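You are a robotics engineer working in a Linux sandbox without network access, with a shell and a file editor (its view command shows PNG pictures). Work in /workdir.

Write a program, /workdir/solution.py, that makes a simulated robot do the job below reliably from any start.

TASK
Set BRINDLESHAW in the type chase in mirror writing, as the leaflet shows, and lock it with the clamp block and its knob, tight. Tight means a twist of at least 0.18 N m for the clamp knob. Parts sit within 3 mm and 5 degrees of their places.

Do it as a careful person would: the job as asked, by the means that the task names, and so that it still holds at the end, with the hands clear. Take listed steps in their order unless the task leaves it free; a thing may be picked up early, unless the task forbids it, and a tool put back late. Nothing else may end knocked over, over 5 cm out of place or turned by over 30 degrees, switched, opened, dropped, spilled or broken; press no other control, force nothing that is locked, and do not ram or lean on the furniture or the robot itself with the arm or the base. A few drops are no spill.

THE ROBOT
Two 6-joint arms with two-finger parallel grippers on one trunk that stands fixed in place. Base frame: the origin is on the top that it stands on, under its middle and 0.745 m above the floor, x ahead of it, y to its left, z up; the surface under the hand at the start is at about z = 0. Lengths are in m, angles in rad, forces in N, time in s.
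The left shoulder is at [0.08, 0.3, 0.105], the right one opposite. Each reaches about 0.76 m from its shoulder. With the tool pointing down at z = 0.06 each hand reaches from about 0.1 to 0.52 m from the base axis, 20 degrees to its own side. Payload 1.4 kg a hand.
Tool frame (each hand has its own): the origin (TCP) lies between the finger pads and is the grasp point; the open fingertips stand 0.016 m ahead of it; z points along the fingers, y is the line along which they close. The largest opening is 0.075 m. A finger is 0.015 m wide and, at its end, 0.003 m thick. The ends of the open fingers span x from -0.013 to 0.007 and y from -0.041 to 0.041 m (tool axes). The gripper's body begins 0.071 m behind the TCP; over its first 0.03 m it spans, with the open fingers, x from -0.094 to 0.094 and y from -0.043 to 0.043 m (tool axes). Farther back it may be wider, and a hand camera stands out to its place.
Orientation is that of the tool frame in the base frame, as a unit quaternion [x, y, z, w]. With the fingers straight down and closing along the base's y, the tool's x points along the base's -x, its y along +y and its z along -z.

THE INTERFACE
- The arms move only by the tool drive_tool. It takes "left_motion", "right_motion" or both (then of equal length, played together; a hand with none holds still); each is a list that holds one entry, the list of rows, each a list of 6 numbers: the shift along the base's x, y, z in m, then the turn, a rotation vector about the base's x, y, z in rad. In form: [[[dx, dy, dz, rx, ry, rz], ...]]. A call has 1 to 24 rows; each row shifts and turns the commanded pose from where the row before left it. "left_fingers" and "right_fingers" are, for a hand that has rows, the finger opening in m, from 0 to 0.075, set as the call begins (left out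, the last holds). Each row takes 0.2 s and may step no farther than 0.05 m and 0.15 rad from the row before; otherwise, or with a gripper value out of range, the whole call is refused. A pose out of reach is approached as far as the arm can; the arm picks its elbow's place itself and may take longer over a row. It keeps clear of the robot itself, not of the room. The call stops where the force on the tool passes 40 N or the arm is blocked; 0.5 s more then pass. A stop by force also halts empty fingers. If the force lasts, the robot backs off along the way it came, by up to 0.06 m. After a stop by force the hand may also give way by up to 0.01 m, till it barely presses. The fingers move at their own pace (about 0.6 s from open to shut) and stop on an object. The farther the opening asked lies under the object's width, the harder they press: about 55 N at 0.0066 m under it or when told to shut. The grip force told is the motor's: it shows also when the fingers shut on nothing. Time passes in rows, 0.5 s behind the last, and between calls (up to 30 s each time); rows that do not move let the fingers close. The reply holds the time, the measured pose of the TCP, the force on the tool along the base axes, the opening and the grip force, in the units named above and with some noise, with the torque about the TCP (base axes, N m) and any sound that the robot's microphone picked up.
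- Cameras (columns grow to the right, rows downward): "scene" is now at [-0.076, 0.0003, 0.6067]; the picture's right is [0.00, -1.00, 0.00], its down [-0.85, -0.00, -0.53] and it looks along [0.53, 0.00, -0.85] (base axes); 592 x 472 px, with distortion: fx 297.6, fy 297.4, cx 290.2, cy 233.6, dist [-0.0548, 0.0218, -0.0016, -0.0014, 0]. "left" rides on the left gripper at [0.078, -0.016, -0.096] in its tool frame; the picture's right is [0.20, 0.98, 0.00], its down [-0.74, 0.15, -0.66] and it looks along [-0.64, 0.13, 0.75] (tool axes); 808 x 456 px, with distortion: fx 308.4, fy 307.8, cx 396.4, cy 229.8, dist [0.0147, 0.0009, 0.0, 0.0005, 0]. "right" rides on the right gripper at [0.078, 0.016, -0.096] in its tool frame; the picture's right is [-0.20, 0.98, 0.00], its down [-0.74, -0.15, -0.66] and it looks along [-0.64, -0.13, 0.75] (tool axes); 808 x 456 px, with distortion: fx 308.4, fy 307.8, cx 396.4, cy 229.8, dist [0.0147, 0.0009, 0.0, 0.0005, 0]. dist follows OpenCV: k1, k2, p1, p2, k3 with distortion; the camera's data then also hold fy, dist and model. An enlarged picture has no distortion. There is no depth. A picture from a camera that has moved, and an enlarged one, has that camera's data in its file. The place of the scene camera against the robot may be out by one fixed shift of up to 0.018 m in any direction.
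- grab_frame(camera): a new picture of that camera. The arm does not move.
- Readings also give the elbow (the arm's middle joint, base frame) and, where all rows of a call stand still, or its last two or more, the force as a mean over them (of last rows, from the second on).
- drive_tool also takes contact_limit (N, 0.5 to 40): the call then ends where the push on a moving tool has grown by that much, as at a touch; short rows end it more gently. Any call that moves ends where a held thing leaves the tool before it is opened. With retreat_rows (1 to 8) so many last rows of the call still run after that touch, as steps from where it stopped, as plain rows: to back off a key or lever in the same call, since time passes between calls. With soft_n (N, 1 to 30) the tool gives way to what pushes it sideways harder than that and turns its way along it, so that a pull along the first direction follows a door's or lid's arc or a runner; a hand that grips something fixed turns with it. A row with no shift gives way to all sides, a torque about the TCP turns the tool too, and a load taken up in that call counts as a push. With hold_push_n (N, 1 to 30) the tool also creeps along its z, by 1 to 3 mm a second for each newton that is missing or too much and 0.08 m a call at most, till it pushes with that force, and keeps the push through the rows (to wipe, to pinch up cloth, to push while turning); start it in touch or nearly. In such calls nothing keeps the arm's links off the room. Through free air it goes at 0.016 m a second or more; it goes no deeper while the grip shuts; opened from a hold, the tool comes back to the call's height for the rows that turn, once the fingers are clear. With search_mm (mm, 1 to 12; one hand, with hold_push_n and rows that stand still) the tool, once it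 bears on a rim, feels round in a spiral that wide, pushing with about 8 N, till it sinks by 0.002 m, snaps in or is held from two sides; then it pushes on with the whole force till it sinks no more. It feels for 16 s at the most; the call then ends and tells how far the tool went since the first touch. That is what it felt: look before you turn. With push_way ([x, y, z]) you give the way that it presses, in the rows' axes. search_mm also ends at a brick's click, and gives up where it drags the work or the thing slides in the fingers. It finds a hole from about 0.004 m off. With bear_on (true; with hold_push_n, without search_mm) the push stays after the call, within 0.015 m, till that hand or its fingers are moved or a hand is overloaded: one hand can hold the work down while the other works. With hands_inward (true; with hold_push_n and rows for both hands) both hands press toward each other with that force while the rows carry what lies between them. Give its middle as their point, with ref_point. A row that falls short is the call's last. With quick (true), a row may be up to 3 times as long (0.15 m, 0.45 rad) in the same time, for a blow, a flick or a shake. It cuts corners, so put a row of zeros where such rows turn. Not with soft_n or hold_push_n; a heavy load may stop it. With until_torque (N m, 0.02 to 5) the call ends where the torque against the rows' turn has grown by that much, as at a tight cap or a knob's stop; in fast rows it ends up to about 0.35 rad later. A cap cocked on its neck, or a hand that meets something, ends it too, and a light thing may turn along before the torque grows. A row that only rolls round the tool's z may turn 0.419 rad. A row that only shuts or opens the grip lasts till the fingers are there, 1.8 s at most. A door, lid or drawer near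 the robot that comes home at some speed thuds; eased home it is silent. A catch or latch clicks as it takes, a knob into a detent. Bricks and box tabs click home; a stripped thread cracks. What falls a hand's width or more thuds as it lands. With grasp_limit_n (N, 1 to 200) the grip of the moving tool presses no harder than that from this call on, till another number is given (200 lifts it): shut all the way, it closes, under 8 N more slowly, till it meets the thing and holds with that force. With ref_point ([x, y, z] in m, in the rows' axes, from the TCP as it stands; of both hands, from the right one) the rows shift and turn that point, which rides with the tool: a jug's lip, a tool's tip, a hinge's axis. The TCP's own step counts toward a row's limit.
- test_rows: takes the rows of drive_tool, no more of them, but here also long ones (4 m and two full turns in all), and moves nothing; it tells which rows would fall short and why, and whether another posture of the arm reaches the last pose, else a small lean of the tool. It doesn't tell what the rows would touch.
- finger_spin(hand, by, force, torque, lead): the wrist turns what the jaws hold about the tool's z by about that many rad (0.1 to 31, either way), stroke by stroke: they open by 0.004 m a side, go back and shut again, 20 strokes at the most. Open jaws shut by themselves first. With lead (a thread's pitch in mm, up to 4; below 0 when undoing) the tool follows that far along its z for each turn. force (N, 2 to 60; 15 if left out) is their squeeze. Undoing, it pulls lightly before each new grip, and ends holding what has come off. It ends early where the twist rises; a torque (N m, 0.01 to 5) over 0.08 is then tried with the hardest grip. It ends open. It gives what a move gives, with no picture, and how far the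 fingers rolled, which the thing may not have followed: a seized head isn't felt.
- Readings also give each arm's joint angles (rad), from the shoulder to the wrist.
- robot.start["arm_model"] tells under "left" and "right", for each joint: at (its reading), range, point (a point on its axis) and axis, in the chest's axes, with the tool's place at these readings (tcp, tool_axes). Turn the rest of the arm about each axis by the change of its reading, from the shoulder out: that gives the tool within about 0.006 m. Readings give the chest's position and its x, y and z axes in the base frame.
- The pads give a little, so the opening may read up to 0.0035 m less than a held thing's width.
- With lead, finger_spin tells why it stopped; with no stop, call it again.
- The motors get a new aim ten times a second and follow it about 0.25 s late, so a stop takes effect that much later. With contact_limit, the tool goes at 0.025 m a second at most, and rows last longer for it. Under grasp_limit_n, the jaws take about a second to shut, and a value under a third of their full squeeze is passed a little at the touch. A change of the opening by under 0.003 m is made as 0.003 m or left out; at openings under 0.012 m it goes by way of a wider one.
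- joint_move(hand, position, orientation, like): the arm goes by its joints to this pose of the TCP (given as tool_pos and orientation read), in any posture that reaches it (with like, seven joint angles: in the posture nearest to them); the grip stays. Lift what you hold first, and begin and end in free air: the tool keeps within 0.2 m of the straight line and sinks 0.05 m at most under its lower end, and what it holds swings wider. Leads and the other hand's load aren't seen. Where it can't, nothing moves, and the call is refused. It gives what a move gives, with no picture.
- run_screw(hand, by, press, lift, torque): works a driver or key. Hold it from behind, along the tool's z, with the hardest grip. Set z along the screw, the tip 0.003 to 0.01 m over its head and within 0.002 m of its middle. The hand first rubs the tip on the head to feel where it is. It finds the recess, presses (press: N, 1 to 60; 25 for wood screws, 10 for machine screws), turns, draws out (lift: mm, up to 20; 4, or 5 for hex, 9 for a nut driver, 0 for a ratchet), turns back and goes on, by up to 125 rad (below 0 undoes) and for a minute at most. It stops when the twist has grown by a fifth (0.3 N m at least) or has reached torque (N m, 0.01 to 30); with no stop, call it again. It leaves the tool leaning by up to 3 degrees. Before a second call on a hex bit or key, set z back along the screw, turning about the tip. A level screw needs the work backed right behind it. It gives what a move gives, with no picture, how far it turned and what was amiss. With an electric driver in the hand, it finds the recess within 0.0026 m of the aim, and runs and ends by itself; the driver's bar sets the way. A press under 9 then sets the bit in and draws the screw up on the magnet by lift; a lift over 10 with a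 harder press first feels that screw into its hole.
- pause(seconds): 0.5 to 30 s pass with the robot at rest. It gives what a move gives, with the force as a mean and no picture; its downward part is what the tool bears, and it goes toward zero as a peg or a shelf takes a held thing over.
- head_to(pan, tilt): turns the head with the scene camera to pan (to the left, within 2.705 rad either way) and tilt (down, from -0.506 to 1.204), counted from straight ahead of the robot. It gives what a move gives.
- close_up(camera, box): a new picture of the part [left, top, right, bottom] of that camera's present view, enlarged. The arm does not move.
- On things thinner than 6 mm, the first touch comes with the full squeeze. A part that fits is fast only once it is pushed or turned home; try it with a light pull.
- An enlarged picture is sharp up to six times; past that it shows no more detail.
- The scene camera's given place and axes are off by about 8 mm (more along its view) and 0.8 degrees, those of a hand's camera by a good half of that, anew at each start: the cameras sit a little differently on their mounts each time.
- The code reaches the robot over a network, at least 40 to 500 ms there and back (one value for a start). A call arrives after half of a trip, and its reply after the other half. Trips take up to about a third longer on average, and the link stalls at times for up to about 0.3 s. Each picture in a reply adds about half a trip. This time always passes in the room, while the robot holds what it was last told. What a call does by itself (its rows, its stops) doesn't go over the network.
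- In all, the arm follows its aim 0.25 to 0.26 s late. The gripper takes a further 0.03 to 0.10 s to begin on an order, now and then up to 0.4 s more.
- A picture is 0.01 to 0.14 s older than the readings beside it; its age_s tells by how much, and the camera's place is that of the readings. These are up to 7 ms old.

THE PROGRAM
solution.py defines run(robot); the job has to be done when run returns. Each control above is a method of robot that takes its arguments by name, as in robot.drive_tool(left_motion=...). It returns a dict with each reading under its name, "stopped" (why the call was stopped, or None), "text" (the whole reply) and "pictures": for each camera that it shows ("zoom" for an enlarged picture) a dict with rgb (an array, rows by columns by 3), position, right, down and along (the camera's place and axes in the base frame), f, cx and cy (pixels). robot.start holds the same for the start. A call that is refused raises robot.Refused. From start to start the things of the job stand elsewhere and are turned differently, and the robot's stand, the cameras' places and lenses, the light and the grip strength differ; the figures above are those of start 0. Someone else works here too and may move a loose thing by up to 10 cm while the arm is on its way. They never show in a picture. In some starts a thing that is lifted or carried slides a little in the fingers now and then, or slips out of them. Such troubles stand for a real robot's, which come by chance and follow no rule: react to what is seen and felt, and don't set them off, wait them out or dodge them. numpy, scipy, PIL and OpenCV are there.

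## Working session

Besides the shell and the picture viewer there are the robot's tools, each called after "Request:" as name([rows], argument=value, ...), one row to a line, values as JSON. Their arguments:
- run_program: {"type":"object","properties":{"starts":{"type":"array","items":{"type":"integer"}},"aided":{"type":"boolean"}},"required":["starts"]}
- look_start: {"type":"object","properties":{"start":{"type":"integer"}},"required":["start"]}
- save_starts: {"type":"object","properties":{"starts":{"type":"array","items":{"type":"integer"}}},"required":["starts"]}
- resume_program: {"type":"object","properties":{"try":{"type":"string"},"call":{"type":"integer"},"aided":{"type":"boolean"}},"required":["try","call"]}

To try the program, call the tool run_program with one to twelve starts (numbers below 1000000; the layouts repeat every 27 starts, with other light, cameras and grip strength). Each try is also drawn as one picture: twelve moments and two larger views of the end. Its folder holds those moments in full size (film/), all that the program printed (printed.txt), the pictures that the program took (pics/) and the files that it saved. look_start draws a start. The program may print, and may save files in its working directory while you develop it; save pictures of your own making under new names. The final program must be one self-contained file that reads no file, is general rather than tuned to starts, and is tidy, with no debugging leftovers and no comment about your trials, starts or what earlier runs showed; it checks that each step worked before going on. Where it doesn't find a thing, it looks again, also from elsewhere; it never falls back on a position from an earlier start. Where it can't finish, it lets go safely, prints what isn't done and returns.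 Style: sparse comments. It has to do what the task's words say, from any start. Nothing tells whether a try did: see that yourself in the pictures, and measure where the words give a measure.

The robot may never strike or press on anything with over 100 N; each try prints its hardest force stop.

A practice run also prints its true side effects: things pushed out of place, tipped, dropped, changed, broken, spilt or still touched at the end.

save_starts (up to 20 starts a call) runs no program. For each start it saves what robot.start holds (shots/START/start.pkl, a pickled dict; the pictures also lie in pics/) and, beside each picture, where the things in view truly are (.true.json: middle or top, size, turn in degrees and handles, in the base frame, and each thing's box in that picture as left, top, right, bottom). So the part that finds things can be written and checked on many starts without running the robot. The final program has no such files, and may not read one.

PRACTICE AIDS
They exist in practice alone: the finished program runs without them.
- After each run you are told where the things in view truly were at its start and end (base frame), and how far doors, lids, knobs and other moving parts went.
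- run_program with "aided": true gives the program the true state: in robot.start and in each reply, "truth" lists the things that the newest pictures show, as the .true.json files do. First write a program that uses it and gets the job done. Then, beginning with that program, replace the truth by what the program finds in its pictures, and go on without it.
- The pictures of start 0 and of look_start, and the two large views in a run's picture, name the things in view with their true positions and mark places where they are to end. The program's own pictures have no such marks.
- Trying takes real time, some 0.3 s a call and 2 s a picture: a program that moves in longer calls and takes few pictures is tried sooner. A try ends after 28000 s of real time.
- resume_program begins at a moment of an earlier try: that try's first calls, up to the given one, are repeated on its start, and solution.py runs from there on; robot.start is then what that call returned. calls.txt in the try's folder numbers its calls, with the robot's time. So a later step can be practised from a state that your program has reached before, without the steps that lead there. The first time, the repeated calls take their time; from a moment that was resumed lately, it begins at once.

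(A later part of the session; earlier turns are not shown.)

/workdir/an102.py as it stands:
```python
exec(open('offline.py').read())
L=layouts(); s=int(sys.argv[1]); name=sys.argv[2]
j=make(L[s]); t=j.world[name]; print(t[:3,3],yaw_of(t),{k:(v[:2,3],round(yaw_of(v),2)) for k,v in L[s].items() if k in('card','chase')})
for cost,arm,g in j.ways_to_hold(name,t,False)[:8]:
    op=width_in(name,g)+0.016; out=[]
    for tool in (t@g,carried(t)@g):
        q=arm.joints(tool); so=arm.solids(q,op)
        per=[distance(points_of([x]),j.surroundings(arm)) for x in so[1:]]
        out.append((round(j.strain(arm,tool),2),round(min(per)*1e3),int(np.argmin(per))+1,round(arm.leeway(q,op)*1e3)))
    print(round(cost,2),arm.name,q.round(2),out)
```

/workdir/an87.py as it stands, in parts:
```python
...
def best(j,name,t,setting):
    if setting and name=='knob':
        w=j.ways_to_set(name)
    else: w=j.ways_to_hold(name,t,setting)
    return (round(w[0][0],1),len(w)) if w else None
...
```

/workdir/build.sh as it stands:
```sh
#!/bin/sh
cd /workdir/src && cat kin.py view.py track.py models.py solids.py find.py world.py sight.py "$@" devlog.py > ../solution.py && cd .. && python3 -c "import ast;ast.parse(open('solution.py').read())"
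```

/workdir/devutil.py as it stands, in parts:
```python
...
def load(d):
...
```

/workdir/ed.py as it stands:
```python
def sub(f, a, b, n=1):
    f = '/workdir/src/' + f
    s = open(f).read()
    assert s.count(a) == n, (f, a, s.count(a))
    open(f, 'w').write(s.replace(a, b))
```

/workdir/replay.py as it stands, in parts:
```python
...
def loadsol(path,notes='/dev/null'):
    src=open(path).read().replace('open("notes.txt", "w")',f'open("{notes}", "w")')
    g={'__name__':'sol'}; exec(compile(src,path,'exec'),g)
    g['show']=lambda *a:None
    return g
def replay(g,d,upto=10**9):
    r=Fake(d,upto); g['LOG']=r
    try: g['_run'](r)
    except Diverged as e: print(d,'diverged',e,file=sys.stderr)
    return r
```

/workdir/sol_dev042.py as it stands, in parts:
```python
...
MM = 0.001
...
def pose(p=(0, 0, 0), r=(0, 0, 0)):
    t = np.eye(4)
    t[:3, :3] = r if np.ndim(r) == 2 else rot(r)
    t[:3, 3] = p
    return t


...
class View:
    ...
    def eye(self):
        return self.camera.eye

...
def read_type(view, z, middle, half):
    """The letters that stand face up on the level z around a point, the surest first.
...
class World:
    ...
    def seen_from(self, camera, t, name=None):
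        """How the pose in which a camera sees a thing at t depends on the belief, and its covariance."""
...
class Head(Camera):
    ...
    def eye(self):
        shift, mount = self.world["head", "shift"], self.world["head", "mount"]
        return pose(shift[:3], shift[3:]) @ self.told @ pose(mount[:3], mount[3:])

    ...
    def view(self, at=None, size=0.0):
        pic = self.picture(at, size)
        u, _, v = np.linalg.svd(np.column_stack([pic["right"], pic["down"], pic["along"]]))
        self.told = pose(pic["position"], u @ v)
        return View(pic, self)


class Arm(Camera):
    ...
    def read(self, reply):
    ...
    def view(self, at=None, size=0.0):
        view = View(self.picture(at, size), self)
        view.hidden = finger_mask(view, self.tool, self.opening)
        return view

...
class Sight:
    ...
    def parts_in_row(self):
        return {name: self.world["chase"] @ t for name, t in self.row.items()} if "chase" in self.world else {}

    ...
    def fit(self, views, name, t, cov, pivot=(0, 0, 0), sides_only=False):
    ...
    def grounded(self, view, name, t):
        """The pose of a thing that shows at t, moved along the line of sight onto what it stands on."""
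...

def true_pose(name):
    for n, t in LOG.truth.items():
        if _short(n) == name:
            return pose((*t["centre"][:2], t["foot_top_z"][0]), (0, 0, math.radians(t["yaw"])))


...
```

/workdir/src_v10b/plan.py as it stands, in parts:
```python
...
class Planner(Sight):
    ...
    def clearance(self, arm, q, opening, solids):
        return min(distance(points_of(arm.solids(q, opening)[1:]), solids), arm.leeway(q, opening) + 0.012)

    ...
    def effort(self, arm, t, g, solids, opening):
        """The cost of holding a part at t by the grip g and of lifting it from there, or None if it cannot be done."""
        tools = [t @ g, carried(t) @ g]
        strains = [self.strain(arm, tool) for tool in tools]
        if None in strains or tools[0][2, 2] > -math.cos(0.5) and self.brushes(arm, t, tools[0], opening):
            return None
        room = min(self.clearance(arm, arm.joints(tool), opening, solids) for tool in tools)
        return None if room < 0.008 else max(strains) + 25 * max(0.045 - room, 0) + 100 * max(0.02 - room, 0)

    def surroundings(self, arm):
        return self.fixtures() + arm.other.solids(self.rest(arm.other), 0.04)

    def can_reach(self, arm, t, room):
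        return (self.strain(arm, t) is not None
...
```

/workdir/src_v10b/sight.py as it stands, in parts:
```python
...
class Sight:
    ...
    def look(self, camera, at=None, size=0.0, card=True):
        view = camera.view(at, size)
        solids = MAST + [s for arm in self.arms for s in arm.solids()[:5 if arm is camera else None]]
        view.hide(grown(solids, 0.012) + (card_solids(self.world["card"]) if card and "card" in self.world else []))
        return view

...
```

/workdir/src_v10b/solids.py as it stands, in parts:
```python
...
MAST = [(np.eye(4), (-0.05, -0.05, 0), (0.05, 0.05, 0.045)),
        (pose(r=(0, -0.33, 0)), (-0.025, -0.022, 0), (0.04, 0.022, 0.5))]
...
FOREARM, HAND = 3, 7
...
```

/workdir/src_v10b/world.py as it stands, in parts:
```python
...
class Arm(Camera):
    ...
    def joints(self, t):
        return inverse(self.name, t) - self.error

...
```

```bash
cd /workdir && grep -n "def read_type" -B62 -A50 src/find.py; grep -n "^WIDTH" -A3 src/models.py
```

```text
51-    return g.peaks((light - 0.15) / 0.3, (0.011, 0.011), (0.027, 0.027), 4, 0.65)
52-
53-
54-def spot_brass(view):
55-    g = Ground(view, 0.015, 2.5 * MM)
56-    yellow = g.tint((-0.5, 1, -0.5))
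57-    return g.peaks((yellow - g.usual(yellow)) / 0.08, (0.008, 0.008), (0.03, 0.03), 2, 0.2)
58-
59-
60-def spot_chase(view):
61-    g = Ground(view, 0.02, 4 * MM)
62-    blue = g.tint((-1, 0, 1))
63-    return g.peaks((blue - g.usual(blue) - 0.008) / 0.028, (0.124, 0.033), (0.15, 0.058), 45, 0.4)
64-
65-
66-def spot_card(view):
67-    light = cv2.morphologyEx(view.rgb.min(2), cv2.MORPH_CLOSE, np.ones((15, 15)))
68-    white = max(np.percentile(light[view.hidden < 0.5], 97), 140)
69-    light = np.clip((light / white - 0.68) / 0.14, 0, 1) * (1 - view.hidden) + 0.4 * view.hidden
70-    rim = np.array([(u, 0, v) for u in np.linspace(-1, 1, 9) for v in np.linspace(-1, 1, 7) if 1 in (abs(u), abs(v))])
71-    half = np.array([CARD_WIDTH, 0, CARD_SLANT]) / 2
72-    rng = np.random.default_rng(0)
73-    bearing, far = rng.uniform(-math.pi, math.pi, 20000), rng.uniform(0.35, 0.85, 20000)
74-    tries = np.column_stack([far * np.cos(bearing), far * np.sin(bearing), bearing + rng.uniform(-2.4, -0.7, 20000)])
75-    for margin in (0.03, 0.02, 0.015, 0.01, 0.007, 0.005):
76-        p = apply(CARD_FACE, np.vstack([rim * (half - margin), rim * (half + margin)]) + (0, 0, half[2]))
77-        xy = (p[:, 0] + 1j * p[:, 1]) * np.exp(1j * tries[:, 2:]) + tries[:, :1] + 1j * tries[:, 1:2]
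78-        uv = view.project(np.stack([xy.real, xy.imag, np.broadcast_to(p[:, 2], xy.shape)], -1))
79-        value = np.where(view.inside(uv), view.sample(uv, light), 0.4)
80-        score = value[:, :len(rim)].mean(1) - value[:, len(rim):].mean(1)
81-        best = tries[np.argsort(-score)[:40]]
82-        tries = np.repeat(best, 60, 0) + rng.standard_normal((2400, 3)) * margin * np.array([0.6, 0.6, 3])
83-    return [(score.max(), pose((*best[0, :2], 0), (0, 0, best[0, 2])))] if score.max() > 0.3 else []
84-
85-
86-def spot_warm(view):
87-    """Middles and sizes of the patches of wood or brass, the largest first."""
88-    g = Ground(view, 0.015, 3 * MM)
89-    warm = g.tint((1, 0, -1))
90-    mask = g.seen & (warm > min(g.usual(warm), 0.05) + 0.09) & (g.tint((1, -2, 1)) < 0.07) & (g.rgb.max(2) > 70)
91-    stats = cv2.connectedComponentsWithStats(cv2.morphologyEx(np.uint8(mask), cv2.MORPH_CLOSE, np.ones((7, 7))))[2]
92-    return [(np.r_[g.low + g.step * (box[:2] + box[2:4] / 2), 0.015], g.step * box[2:4].max() / 2)
93-            for box in sorted(stats[1:], key=lambda box: -box[4]) if box[4] >= 12]
94-
95-
96-@lru_cache(None)
97-def type_patterns():
98-    x, y = np.meshgrid(np.arange(-14.0, 15), np.arange(-14.0, 15))
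99-    names, inks, masks = [], [], []
100-    for letter in GLYPHS:
101-        ink = cv2.GaussianBlur(np.float32(glyph_ink(letter)), (0, 0), 7)
102-        for a in np.radians(np.arange(0, 360, 7.5)):
103-            u, v = x * math.cos(a) + y * math.sin(a), y * math.cos(a) - x * math.sin(a)
104-            mask = (np.abs(u) < WIDTH[letter] / MM / 2 - 0.3) & (np.abs(v) < DEPTH / MM / 2 - 0.7)
105-            shape = cv2.remap(ink, np.float32(10 * u + 130), np.float32(10 * v + 130), cv2.INTER_LINEAR)
106-            shape = (shape - shape[mask].mean()) * mask
107-            names.append((letter, a))
108-            inks.append(shape.ravel() / np.linalg.norm(shape))
109-            masks.append(mask.ravel())
110-    return names, np.float32(inks).T, np.float32(masks).T
111-
112-
113:def read_type(view, z, middle, half):
114-    """The letters that stand face up on the level z around a point, the surest first.
115-
116-    Each comes with its score and with one or two readings (letter, pose).
117-    """
118-    g = Ground(view, z + FACE, MM, middle, half + 0.02, 1.5)
119-    red, blue = np.sqrt(g.rgb[..., 0] + 10), np.sqrt(g.rgb[..., 2] + 10)
120-    disc = cv2.getStructuringElement(cv2.MORPH_ELLIPSE, (7, 7))
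121-    red_ground, blue_ground = (cv2.morphologyEx(image, cv2.MORPH_OPEN, disc) for image in (red, blue))
122-    ink = np.maximum(blue - blue_ground, 0.7 * (red - red_ground) * (red_ground < 11.5)) * g.seen
123-    dense = cv2.GaussianBlur(ink, (0, 0), 4.5)
124-    dense[:20], dense[-20:], dense[:, :20], dense[:, -20:] = 0, 0, 0, 0
125-    tops = np.argwhere((dense == cv2.dilate(dense, np.ones((13, 13)))) & (dense > 0.9))
126-    names, inks, masks = type_patterns()
127-    found = []
128-    for i, j in sorted(tops, key=lambda p: -dense[tuple(p)])[:16]:
129-        score = 1.0
130-        for image in (ink, red - 11):
131-            cuts = sliding_window_view(image[i - 20:i + 21, j - 20:j + 21], (29, 29)).reshape(169, -1)
132-            energy = np.maximum(cuts ** 2 @ masks - (cuts @ masks) ** 2 / masks.sum(0), 0)
133-            match = np.maximum(cuts @ inks, 1e-3)
134-            score = score * match / np.sqrt(energy + 100) * (match / match.max()) ** 0.3
135-        best, readings = score.max(0), {}
136-        for n in takewhile(lambda n: best[n] > max(0.8 * best.max(), 0.36) and len(readings) < 2, np.argsort(-best)):
137-            v, u = np.add(divmod(score[:, n].argmax(), 13), (i - 6, j - 6))
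138-            if g.seen[v - 14:v + 15, u - 14:u + 15].ravel()[masks[:, n] > 0].mean() < 0.9:
139-                break
140-            readings.setdefault(names[n][0], pose((*(g.low + MM * np.array([u, v])), z), (0, 0, names[n][1])))
141-        if readings and best.max() > 0.42:
142-            found.append((best.max(), list(readings.items())))
143-    return sorted(found, key=lambda f: -f[0])
5:WIDTH = {c: w * MM for c, w in dict(B=13.7, R=14.4, I=9.6, N=15.8, D=15.3, L=12.7, E=13.2, S=14.2, H=15.0,
6-                                    A=17.5, W=21.0, T=15.0, C=16.2).items()}
7-GLYPHS = {
8-    "B": "0,83 -18,78 -34,67 -43,52 -45,30 -42,21 -33,6 -47,-8 -53,-26 -53,-39 -44,-62 -31,-75 -16,-81 -4,-83 53,-83"
```

View /workdir/runs/042_start161/fit_0049_L_0.jpg

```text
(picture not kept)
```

```bash
cd /workdir && ls runs/042_start161/fit_026[05]*; grep -n -B6 "260 verify right L 0.82" runs/042_start161/notes.txt | cut -c1-120; cat replay.py; sed -n 8,40p src/models.py | cut -c1-160; for f in runs/04[02]_*/notes.txt runs/037_*/notes.txt; do grep -H WRONG $f | cut -c1-100; done
```

```text
runs/042_start161/fit_0260_I_0.jpg
runs/042_start161/fit_0260_L_0.jpg
runs/042_start161/fit_0260_T_0.jpg
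runs/042_start161/fit_0265_I_0.jpg
runs/042_start161/fit_0265_L_0.jpg
runs/042_start161/fit_0265_T_0.jpg
420-256 direct L right 0.64 [0.0 2.8 0.0]
421-256 route right 0 22 0.025
422-258 verify right L 0.74 0.75 88 [ 3.4  0.6 -0.4  0.8 -0.5 -2.5]
423-258 verify right T 0.84 0.85 100 [-1.3 -0.3  0.0 -0.7  0.5  4.7]
424-258 verify right I 0.18 0.19 96 [ 0.8  0.5 -0.3  0.0 -0.1 -2.5]
425-258 verify right L 0.11 0.13 103 [-0.6  0.1 -0.4 -0.0 -0.0 -4.7]
426:260 verify right L 0.82 0.81 88 [ 3.8  0.1 -1.1  0.5 -0.3 -3.1]
"""Replays a logged run through a solution file. usage: from replay import *; g=loadsol(path); replay(g,dir)"""
import os,sys,pickle,glob,numpy as np
from PIL import Image
class Diverged(BaseException): pass
class Fake:
    class Refused(Exception): pass
    def __init__(s,d,upto=10**9):
        s.d=d; s.calls=[]; s.upto=upto
        import devutil
        s.calls=[c for c in devutil.load(d) if c[1]!='note']
        s.k=0; s.truth={}; s.n=0; s.start=s.full(s.calls[0])
    def full(s,c):
        n,name,a,r=c; r=dict(r)
        for t in r.get('truth') or []: s.truth[t['name']]=t
        pics={}
        for cam,p in r['pictures'].items():
            pics[cam]=dict(p,rgb=p['rgb'])
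        r['pictures']=pics
        return r
    def __getattr__(s,name):
        def call(**kw):
            s.k+=1
            if s.k>=len(s.calls) or s.k>s.upto: raise Diverged('end')
            c=s.calls[s.k]
            if c[1]!=name: raise Diverged(f'{s.k}: {name} vs {c[1]}')
            s.n=c[0]
            return s.full(c)
        return call
def loadsol(path,notes='/dev/null'):
    src=open(path).read().replace('open("notes.txt", "w")',f'open("{notes}", "w")')
    g={'__name__':'sol'}; exec(compile(src,path,'exec'),g)
    g['show']=lambda *a:None
    return g
def replay(g,d,upto=10**9):
    r=Fake(d,upto); g['LOG']=r
    try: g['_run'](r)
    except Diverged as e: print(d,'diverged',e,file=sys.stderr)
    return r
    "B": "0,83 -18,78 -34,67 -43,52 -45,30 -42,21 -33,6 -47,-8 -53,-26 -53,-39 -44,-62 -31,-75 -16,-81 -4,-83 53,-83"
         " 53,83|-22,-18 -10,-10 27,-9 27,-57 -8,-57 -19,-51 -27,-36|-16,48 -4,57 27,57 27,17 -4,17 -15,25 -19,38",
    "R": "57,83 -6,83 -24,75 -39,62 -49,40 -49,26 -46,14 -34,-4 -16,-16 -57,-83 -27,-83 11,-19 31,-19 31,-83 57,-83"
         "|-18,47 -5,57 31,57 31,7 0,7 -14,13 -23,30",
    "I": "-33,83 -33,57 -13,57 -13,-57 -33,-57 -33,-83 33,-83 33,-57 13,-57 13,57 33,57 33,83",
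    "N": "-63,83 -63,-83 -43,-83 37,30 37,-83 63,-83 63,83 43,83 -37,-30 -37,83",
    "D": "-20,73 -36,61 -47,47 -58,24 -61,0 -58,-24 -47,-47 -36,-61 -20,-73 -2,-81 16,-83 61,-83 61,83 16,83 -2,81"
         "|35,57 35,-57 6,-56 -10,-49 -26,-33 -35,-8 -35,8 -26,33 -10,49 6,56",
    "L": "48,83 22,83 22,-57 -48,-57 -48,-83 48,-83",
    "E": "-51,83 -51,57 25,57 25,16 -36,16 -36,-10 25,-10 25,-57 -51,-57 -51,-83 51,-83 51,83",
    "S": "0,83 -16,81 -32,74 -53,56 -35,37 -18,52 0,57 18,52 28,40 28,30 17,17 -16,11 -33,3 -45,-6 -52,-19 -56,-36"
         " -52,-51 -42,-66 -31,-75 -16,-81 0,-83 16,-81 32,-74 53,-56 35,-37 18,-52 0,-57 -18,-52 -28,-40 -28,-30"
         " -17,-17 16,-11 33,-3 45,6 52,19 56,36 52,51 42,66 31,75 16,81",
    "H": "-59,83 -59,-83 -33,-83 -33,-13 33,-13 33,-83 59,-83 59,83 33,83 33,13 -33,13 -33,83",
    "A": "-14,83 -72,-83 -45,-83 -30,-41 30,-41 45,-83 72,-83 14,83|0,44 21,-15 -21,-15",
    "W": "90,83 63,83 38,-26 8,76 -8,76 -38,-26 -63,83 -90,83 -51,-83 -28,-83 0,11 28,-83 51,-83",
    "T": "-59,83 -59,57 -13,57 -13,-83 13,-83 13,57 59,57 59,83",
    "C": "-10,83 -36,78 -67,57 -53,36 -25,54 -9,57 9,53 22,44 34,29 40,10 40,-10 34,-29 22,-44 9,-53 -9,-57 -25,-54"
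         " -53,-36 -67,-57 -36,-78 -10,-83 17,-78 41,-62 58,-41 66,-14 66,14 58,41 41,62 17,78",
}
CHASE_END, CHASE_SIDE, FLOOR = 124.5 * MM, 34.9 * MM, 12.4 * MM
WALL_TOP, WALL_OUT, WALL_IN, BEVEL, CHANNEL_END = 22.4 * MM, 23.07 * MM, 10.95 * MM, 1.2 * MM, 113.42 * MM
STUD_X, STUD_TOP, STUD_R = -97.5 * MM, 39.75 * MM, 3.0 * MM
BLOCK, HOLE_X, HOLE_R = np.array([60.0, 21.0, 20.7]) * MM, -15.05 * MM, 3.65 * MM
BLOCK_SIDE = tuple((x * MM, z * MM) for x, z in ((-30, 0), (-30, 20.7), (30, 20.7), (30, 8.7), (26, 0)))
KNOB_R, KNOB_ROOT, KNOB_BORE, KNOB_TEETH = 14.5 * MM, 13.45 * MM, 3.43 * MM, 24
KNOB_NECK, NECK_R, KNOB_H, PITCH = 6.0 * MM, 8.5 * MM, 18.0 * MM, 1.0 * MM
KNOB_PROP = math.atan2(KNOB_NECK, KNOB_R - NECK_R)

ANY, DARKER, WARMER = (0, 0, 0), (-0.33, -0.34, -0.33), (0.8, 0, -0.6)
OFF_BLUE, OFF_RED, OFF_BRASS = (0.3, 0, -1.1), (-0.8, 0.4, 0), (-0.6, -0.2, 0.8)

# A fallen part is named with the number of its lie: on one of four sides, upside down, or still upright.
runs/040_start149/notes.txt:45    truth L [-587.6  -41.7   -0.0 -179.7] WRONG
runs/040_start157/notes.txt:6    truth chase [53.9 13.1 -0.1 -1.2] WRONG
runs/040_start157/notes.txt:8    truth knob [  7.2 -47.9  -0.1  74.4] WRONG
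runs/040_start161/notes.txt:49    truth L [-634.7  250.7   -0.0  143.2] WRONG
runs/042_start161/notes.txt:49    truth L [-633.4  253.3    0.0  142.6] WRONG
```

```bash
cd /workdir && cat > an103.py <<'EOF'
from replay import *
import cv2
g=loadsol('sol_dev042.py'); rt=g['read_type']
def wrap(view,z,middle,half):
    out=rt(view,z,middle,half)
    if g['LOG'].n in (49,258,260):
        print(g['LOG'].n,[(round(float(s),2),[(l,round(g['yaw_of'](t),2),(t[:2,3]*1e3).round()) for l,t in r]) for s,r in out])
        cv2.imwrite(f"v/r{g['LOG'].n}.png",view.rgb[:,:,::-1].astype(np.uint8))
        G=g['Ground'](view,z+g['FACE'],0.001,middle,half+0.02,1.5); cv2.imwrite(f"v/g{g['LOG'].n}.png",cv2.resize(G.rgb[:,:,::-1].astype(np.uint8),(456,456),interpolation=0))
    return out
g['read_type']=wrap
replay(g,'runs/042_start161',262)
cv2.imwrite('v/a.png',np.vstack([np.hstack([cv2.imread(f'v/r{k}.png'),cv2.imread(f'v/g{k}.png')]) for k in (258,260)]))
EOF
python3 an103.py
```

```text
49 [(0.79, [('L', 1.44, array([213., 150.]))]), (0.7, [('H', 1.44, array([205., 103.]))]), (0.66, [('W', -1.7, array([146.,  86.]))]), (0.58, [('I', 1.44, array([154., 138.])), ('L', 1.57, array([154., 134.]))]), (0.57, [('R', -1.7, array([197.,  51.]))])]
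258 [(0.67, [('L', 1.44, array([208., 143.])), ('T', -1.83, array([208., 146.]))]), (0.44, [('I', -0.13, array([234., 132.])), ('L', 3.14, array([236., 125.]))])]
260 [(0.75, [('L', 1.44, array([208., 143.])), ('T', -1.7, array([208., 146.]))]), (0.66, [('A', -1.83, array([158., 182.]))]), (0.61, [('E', -1.83, array([216., 197.]))]), (0.61, [('H', -1.7, array([200.,  96.]))]), (0.47, [('L', 3.01, array([142., 219.])), ('T', -0.26, array([139., 220.]))]), (0.46, [('L', 1.31, array([240., 203.])), ('T', -0.13, array([246., 198.]))]), (0.44, [('I', -0.13, array([232., 125.])), ('L', 3.14, array([236., 124.]))])]runs/042_start161 diverged end
Traceback (most recent call last):
  File "/workdir/an103.py", line 13, in <module>
    cv2.imwrite('v/a.png',np.vstack([np.hstack([cv2.imread(f'v/r{k}.png'),cv2.imread(f'v/g{k}.png')]) for k in (258,260)]))
                                     ~~~~~~~~~^^^^^^^^^^^^^^^^^^^^^^^^^^^^^^^^^^^^^^^^^^^^^^^^^^^^^^^
ValueError: all the input array dimensions except for the concatenation axis must match exactly, but along dimension 0, the array at index 0 has size 455 and the array at index 1 has size 456
```

View /workdir/v/a.png

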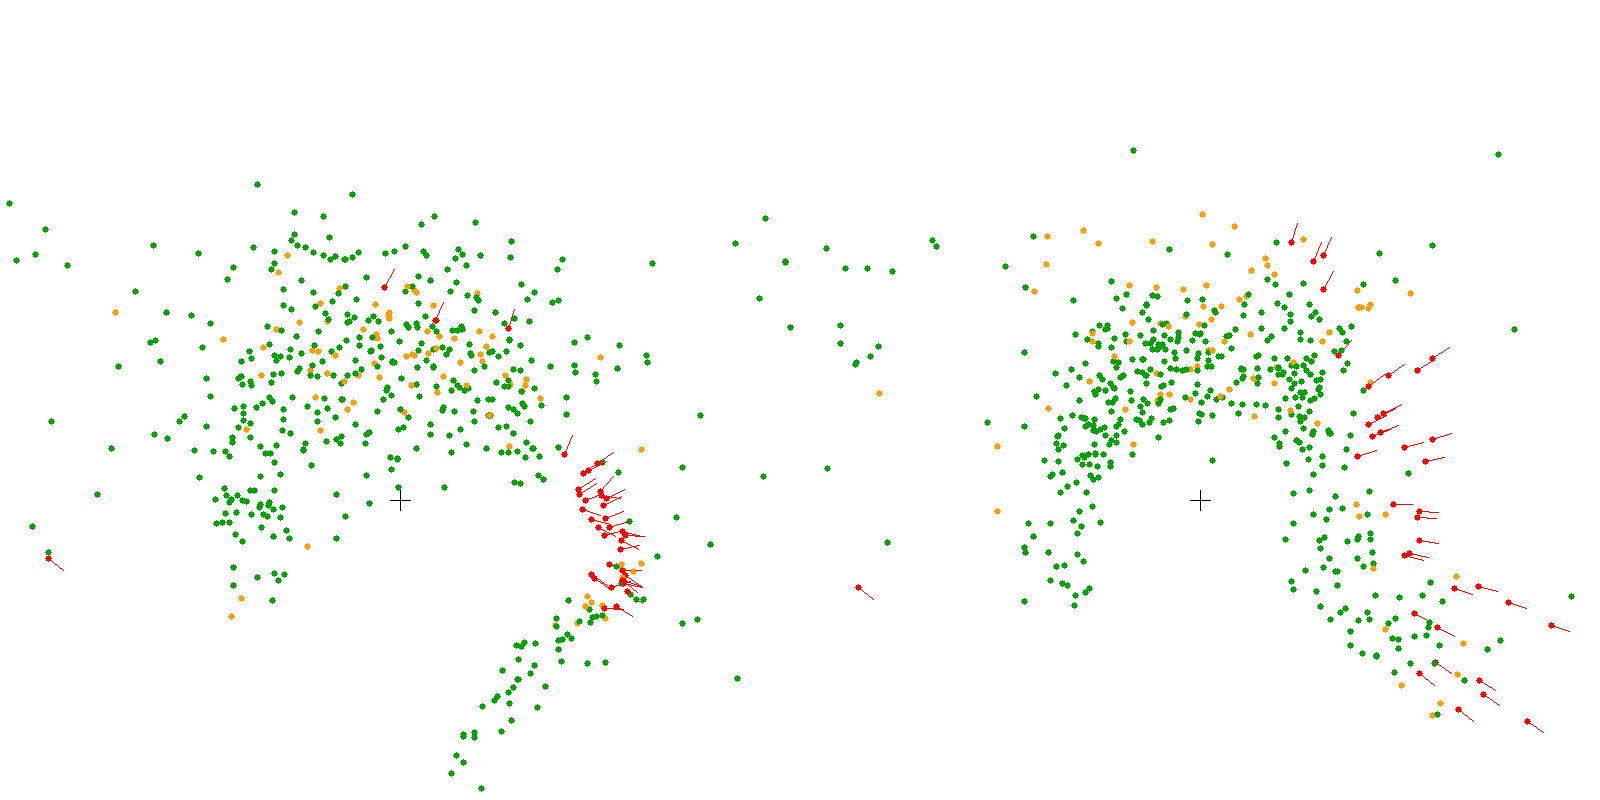

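```bash
cd /workdir && cat > an104.py <<'EOF'
from replay import *
import cv2,math
src=open('sol_dev042.py').read()
a=src.index('def read_type('); b=src.index('\n\n\n',a); body=src[a:b]
body=body.replace('def read_type','def read_all').replace("best[n] > max(0.8 * best.max(), 0.36) and len(readings) < 2","best[n] > 0.15 and len(readings) < 4").replace("readings.setdefault(names[n][0], pose((*(g.low + MM * np.array([u, v])), z), (0, 0, names[n][1])))","readings.setdefault(names[n][0], (best[n], pose((*(g.low + MM * np.array([u, v])), z), (0, 0, names[n][1]))))")
out=[]
for d in sys.argv[2:]:
    g=loadsol('sol_dev042.py'); exec(body,g); S=g['Sight']; orig=S.read_letters
    def hook(self,view,middle,half,wanted):
        tr={c:g['true_pose'](c) for c in g['WIDTH']}; tr={c:t for c,t in tr.items() if t is not None}
        for score,readings in g['read_all'](view,0.004,middle,half):
            at=self.grounded(view,readings[0][0],readings[0][1][1])
            if any(g['apart'](at,t)<0.007 for t in self.parts_in_row().values()): continue
            c=min(tr,key=lambda c:g['apart'](tr[c],at),default=None)
            if c is None: continue
            R=[]
            for l,(s,t) in readings:
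                t=self.grounded(view,l,t); cov=self.world.seen_from(view.camera,t)[1]
                ray=g['apply'](g['inv'](t),view.eye[:3,3]); ray=np.r_[ray/ray[2],0,0,0]
                cov=np.diag([1e-6,1e-6,1e-7,cov[3,3],cov[4,4],0.06**2])+cov[2,2]*np.outer(ray,ray)
                f=self.fit([view],l,t,cov); R.append((l,float(s),f.support,f.ends,f.count,math.remainder(g['yaw_of'](t)-g['yaw_of'](tr[c]),2*math.pi)))
            out.append((d,g['LOG'].n,view.camera.name,np.linalg.norm(view.eye[:3,3]-at[:3,3]),c,g['apart'](tr[c],at),R))
        return orig(self,view,middle,half,wanted)
    S.read_letters=hook
    replay(g,d)
    pickle.dump(out,open(sys.argv[1],'wb'))
EOF
ls -d runs/042_* > l.txt; (python3 an104.py rd0.pkl $(head -6 l.txt) > o0.txt 2>&1 & python3 an104.py rd1.pkl $(tail -6 l.txt) > o1.txt 2>&1; wait); cat o0.txt o1.txt
```

```text
Still running in the background as job /tmp/bash_jobs.1000/c06187d0b027 (pid 15813).
```

```bash
cd /workdir && python3 - <<'EOF'
from ed import sub
sub('plan.py','''        room = min(self.clearance(arm, arm.joints(tool), opening, solids) for tool in tools)
        return None if room < 0.008 else max(strains) + 25 * max(0.045 - room, 0) + 100 * max(0.02 - room, 0)
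''','''        room = min(self.clearance(arm, arm.joints(tool), opening, solids) for tool in tools)
        if room < 0.008:
            return None
        # Near its own body, the robot may refuse the small moves with which the tool is settled.
        leeway = min(arm.leeway(arm.joints(tool), opening) for tool in tools) if room < 0.03 else room
        return max(strains) + 25 * max(0.045 - room, 0) + 100 * max(0.02 - room, 0) + 150 * max(0.018 - leeway, 0)
''')
sub('sight.py','''        solids = MAST + [s for arm in self.arms for s in arm.solids()[:5 if arm is camera else None]]
''','''        own = HAND - 2 if at is None else 0
        solids = MAST + [s for arm in self.arms for s in arm.solids()[:own if arm is camera else None]]
''')
EOF
python3 an102.py 23 N | cut -c1-150; python3 an102.py 5 knob | cut -c1-150;
```

```text
[ 0.168 -0.307  0.004] -1.5707963267948966 {'chase': (array([0.156, 0.017]), -1.71), 'card': (array([0.564, 0.024]), -1.61)}
1.9 right [-0.26 -0.25  2.27  1.42  1.65  1.32] [(0, 209, 9, 31), (np.float64(0.52), 214, 1, 30)]
1.91 right [-0.31 -0.42  2.33  1.36  1.62  1.26] [(0, 196, 2, 21), (np.float64(0.3), 188, 2, 21)]
1.95 right [ 0.24 -0.43  2.34  1.37  1.51 -1.34] [(0, 196, 8, 21), (np.float64(0.34), 215, 8, 21)]
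1.95 right [ 0.2  -0.26  2.28  1.42  1.49 -1.39] [(0, 203, 6, 30), (np.float64(0.56), 217, 1, 29)]
2.01 right [ 0.31 -0.66  2.43  1.32  1.55 -1.27] [(0, 187, 8, 11), (np.float64(0.12), 205, 8, 11)]
2.21 right [-0.57 -0.26  2.32  1.36  1.42  0.93] [(0, 216, 1, 21), (np.float64(0.31), 206, 2, 22)]
2.21 right [-0.49 -0.12  2.26  1.41  1.48  1.  ] [(0, 216, 1, 30), (np.float64(0.5), 215, 1, 29)]
2.25 right [ 0.44 -0.15  2.28  1.41  1.66 -1.06] [(0, 182, 8, 27), (np.float64(0.5), 196, 8, 27)]
[0.173 0.292 0.   ] -0.08726646259971647 {'chase': (array([0.169, 0.123]), -2.34), 'card': (array([0.565, 0.09 ]), -1.54)}
0.65 left [-0.37 -0.27  2.33  1.29  1.39  0.56] [(0, 202, 6, 19), (np.float64(0.0), 207, 2, 27)]
0.66 left [ 0.54 -0.28  2.34  1.28  1.72 -0.58] [(0, 180, 8, 19), (0, 190, 8, 25)]
1.05 left [-0.59 -0.13  2.35  1.32  1.24  0.55] [(0, 217, 10, 20), (np.float64(0.15), 216, 1, 19)]
1.12 left [-0.45 -0.05  2.29  1.34  1.3   0.44] [(0, 191, 6, 20), (np.float64(0.24), 212, 6, 26)]
1.16 left [-0.19 -0.53  2.39  1.22  1.55  0.76] [(0, 180, 9, 13), (0, 195, 2, 19)]
1.2 left [-0.47 -0.35  2.38  1.28  1.35  0.72] [(0, 209, 2, 16), (0, 189, 2, 15)]
1.22 left [ 0.36 -0.53  2.39  1.23  1.55 -0.79] [(0, 188, 8, 13), (0, 200, 10, 18)]
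1.56 left [ 0.65 -0.36  2.38  1.28  1.76 -0.74] [(0, 161, 8, 14), (0, 174, 8, 13)]
```

```bash
cd /workdir && cat o0.txt o1.txt | tail -3; cat > an105.py <<'EOF'
import pickle,numpy as np,collections,math
D=pickle.load(open('rd0.pkl','rb'))+pickle.load(open('rd1.pkl','rb'))
D=[x for x in D if x[5]<0.02]
print(len(D))
def ok(r): return r[2]>0.55 and r[3]>0.42 and r[4]>=24
def right(r,c): return r[0]==c and (abs(r[5])<0.4 or c in 'IHSN' and abs(r[5])>2.7)
def policy(R,thr,n,wider=False):
    C=[r for r in R if r[1]>max(thr*R[0][1],0.36 if thr>0.7 else 0.2)][:n]
    C=[r for r in C if ok(r)]
    return max(C,key=lambda r:r[2]) if C else None
for near in (True,False):
  for thr,n in ((0.8,2),(0.6,2),(0.6,3),(0.5,4)):
    cnt=collections.Counter()
    for d,k,cam,dist,c,ap,R in D:
        if (cam!='scene' and dist<0.2)!=near: continue
        p=policy(R,thr,n)
        cnt['none' if not p else 'ok' if right(p,c) else f'{c}>{p[0]}']+=1
    print(near,thr,n,dict(cnt))
print('margins, near: template ratio best wrong/true; support true - best wrong')
M=collections.defaultdict(list)
for d,k,cam,dist,c,ap,R in D:
    if cam=='scene' or dist>0.2: continue
    T=[r for r in R if right(r,c)]
    if not T or not ok(T[0]): continue
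    for r in R:
        if r[0]!=c: M[c,r[0]].append((r[1]/T[0][1],T[0][2]-r[2]))
for k,v in sorted(M.items(),key=lambda kv:-max(x[0] for x in kv[1]))[:14]:
    v=np.array(v); print(k,len(v),np.percentile(v[:,0],[50,90,100]).round(2),np.percentile(v[:,1],[0,10,50]).round(2))
EOF
python3 an105.py
```

```text
BRINDLESHAW is set and the knob is tight.
BRINDLESHAW is set and the knob is tight.
BRINDLESHAW is set and the knob is tight.
1014
True 0.8 2 {'ok': 142, 'none': 4}
True 0.6 2 {'ok': 142, 'none': 4}
True 0.6 3 {'ok': 142, 'none': 4}
True 0.5 4 {'ok': 142, 'none': 4}
False 0.8 2 {'ok': 814, 'none': 45, 'B>L': 2, 'T>L': 3, 'E>T': 1, 'I>W': 1, 'T>H': 1, 'H>R': 1}
False 0.6 2 {'ok': 814, 'none': 45, 'B>L': 2, 'T>L': 2, 'E>T': 1, 'I>W': 1, 'T>H': 1, 'H>R': 1, 'S>B': 1}
False 0.6 3 {'ok': 814, 'none': 45, 'B>L': 2, 'T>L': 2, 'E>T': 1, 'I>W': 1, 'T>H': 1, 'H>R': 1, 'S>B': 1}
False 0.5 4 {'ok': 815, 'none': 44, 'B>L': 2, 'T>L': 2, 'E>T': 1, 'I>W': 1, 'T>H': 1, 'H>R': 1, 'S>B': 1}
margins, near: template ratio best wrong/true; support true - best wrong
('T', 'L') 6 [0.91 1.14 1.21] [0.06 0.07 0.15]
('N', 'A') 9 [0.52 0.64 1.01] [0.47 0.48 0.59]
('D', 'C') 8 [0.59 0.73 0.89] [0.07 0.08 0.21]
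('T', 'I') 6 [0.71 0.77 0.8 ] [0.23 0.24 0.28]
('N', 'I') 2 [0.61 0.75 0.79] [0.18 0.18 0.2 ]
('D', 'I') 8 [0.57 0.73 0.77] [0.17 0.17 0.24]
('L', 'T') 8 [0.58 0.73 0.77] [0.23 0.25 0.44]
('I', 'L') 22 [0.66 0.75 0.76] [0.17 0.18 0.4 ]
('I', 'T') 22 [0.66 0.74 0.76] [0.12 0.19 0.28]
('L', 'I') 8 [0.58 0.73 0.75] [0.22 0.23 0.29]
('S', 'B') 8 [0.57 0.62 0.68] [0.09 0.12 0.17]
('B', 'S') 11 [0.57 0.62 0.65] [0.1  0.12 0.16]
('R', 'B') 13 [0.48 0.58 0.65] [0.05 0.15 0.24]
('H', 'N') 11 [0.6  0.63 0.64] [0.01 0.11 0.16]
```

```bash
cd /workdir && python3 - <<'EOF'
import pickle,numpy as np
D=pickle.load(open('rd0.pkl','rb'))+pickle.load(open('rd1.pkl','rb'))
near=[x for x in D if x[2]!='scene' and x[3]<0.2]
T=np.array([(r[1],r[2],x[3]) for x in near if x[5]<0.02 for r in x[6][:1] if r[0]==x[4]])
print(np.percentile(T,[0,5,25,50,95],axis=0).round(2))
print('near, no letter there, or wrong', sorted([(round(r[2],2),round(r[1],2),r[0],x[4],round(x[5],3),x[0][-3:],x[1]) for x in near for r in x[6][:2] if (x[5]>0.02 or r[0]!=x[4]) and r[1]>0.7*x[6][0][1] and r[2]>0.55])[-14:])
print([(x[0][-3:],x[1],x[4],round(x[3],2),[(r[0],round(r[1],2),round(r[2],2)) for r in x[6][:3]]) for x in near if x[5]<0.02 and not any(r[2]>0.55 and r[3]>0.42 for r in x[6][:2])])
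EOF
```

```text
[[0.51 0.68 0.16]
 [0.58 0.72 0.17]
 [0.65 0.81 0.18]
 [0.72 0.85 0.19]
 [0.84 0.91 0.2 ]]
near, no letter there, or wrong [(np.float64(0.84), 0.59, 'D', 'D', np.float64(0.029), '188', 235), (np.float64(0.85), 0.64, 'D', 'N', np.float64(0.023), '161', 201), (np.float64(0.85), 0.7, 'D', 'N', np.float64(0.023), '188', 204), (np.float64(0.85), 0.71, 'D', 'D', np.float64(0.023), '221', 223), (np.float64(0.86), 0.66, 'L', 'B', np.float64(0.023), '188', 70), (np.float64(0.86), 0.72, 'S', 'S', np.float64(0.02), '140', 353), (np.float64(0.87), 0.56, 'L', 'L', np.float64(0.031), '161', 276), (np.float64(0.87), 0.64, 'L', 'L', np.float64(0.021), '218', 67), (np.float64(0.87), 0.68, 'L', 'B', np.float64(0.025), '161', 67), (np.float64(0.88), 0.57, 'D', 'D', np.float64(0.029), '161', 230), (np.float64(0.88), 0.64, 'S', 'S', np.float64(0.024), '221', 324), (np.float64(0.89), 0.69, 'N', 'N', np.float64(0.022), '221', 182), (np.float64(0.9), 0.71, 'W', 'W', np.float64(0.021), '221', 476), (np.float64(0.91), 0.75, 'L', 'L', np.float64(0.023), '221', 260)]
[('195', 369, 'D', np.float64(0.2), [('I', 0.43, np.float64(0.15)), ('L', 0.38, np.float64(0.14)), ('T', 0.33, np.float64(0.12))]), ('195', 369, 'L', np.float64(0.19), [('I', 0.42, np.float64(0.13)), ('L', 0.39, np.float64(0.15)), ('T', 0.36, np.float64(0.14))]), ('195', 570, 'S', np.float64(0.19), [('I', 0.42, np.float64(0.14)), ('L', 0.37, np.float64(0.17)), ('T', 0.34, np.float64(0.14))]), ('216', 104, 'R', np.float64(0.19), [('L', 0.48, np.float64(0.19)), ('T', 0.46, np.float64(0.23)), ('I', 0.35, np.float64(0.18))])]
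```

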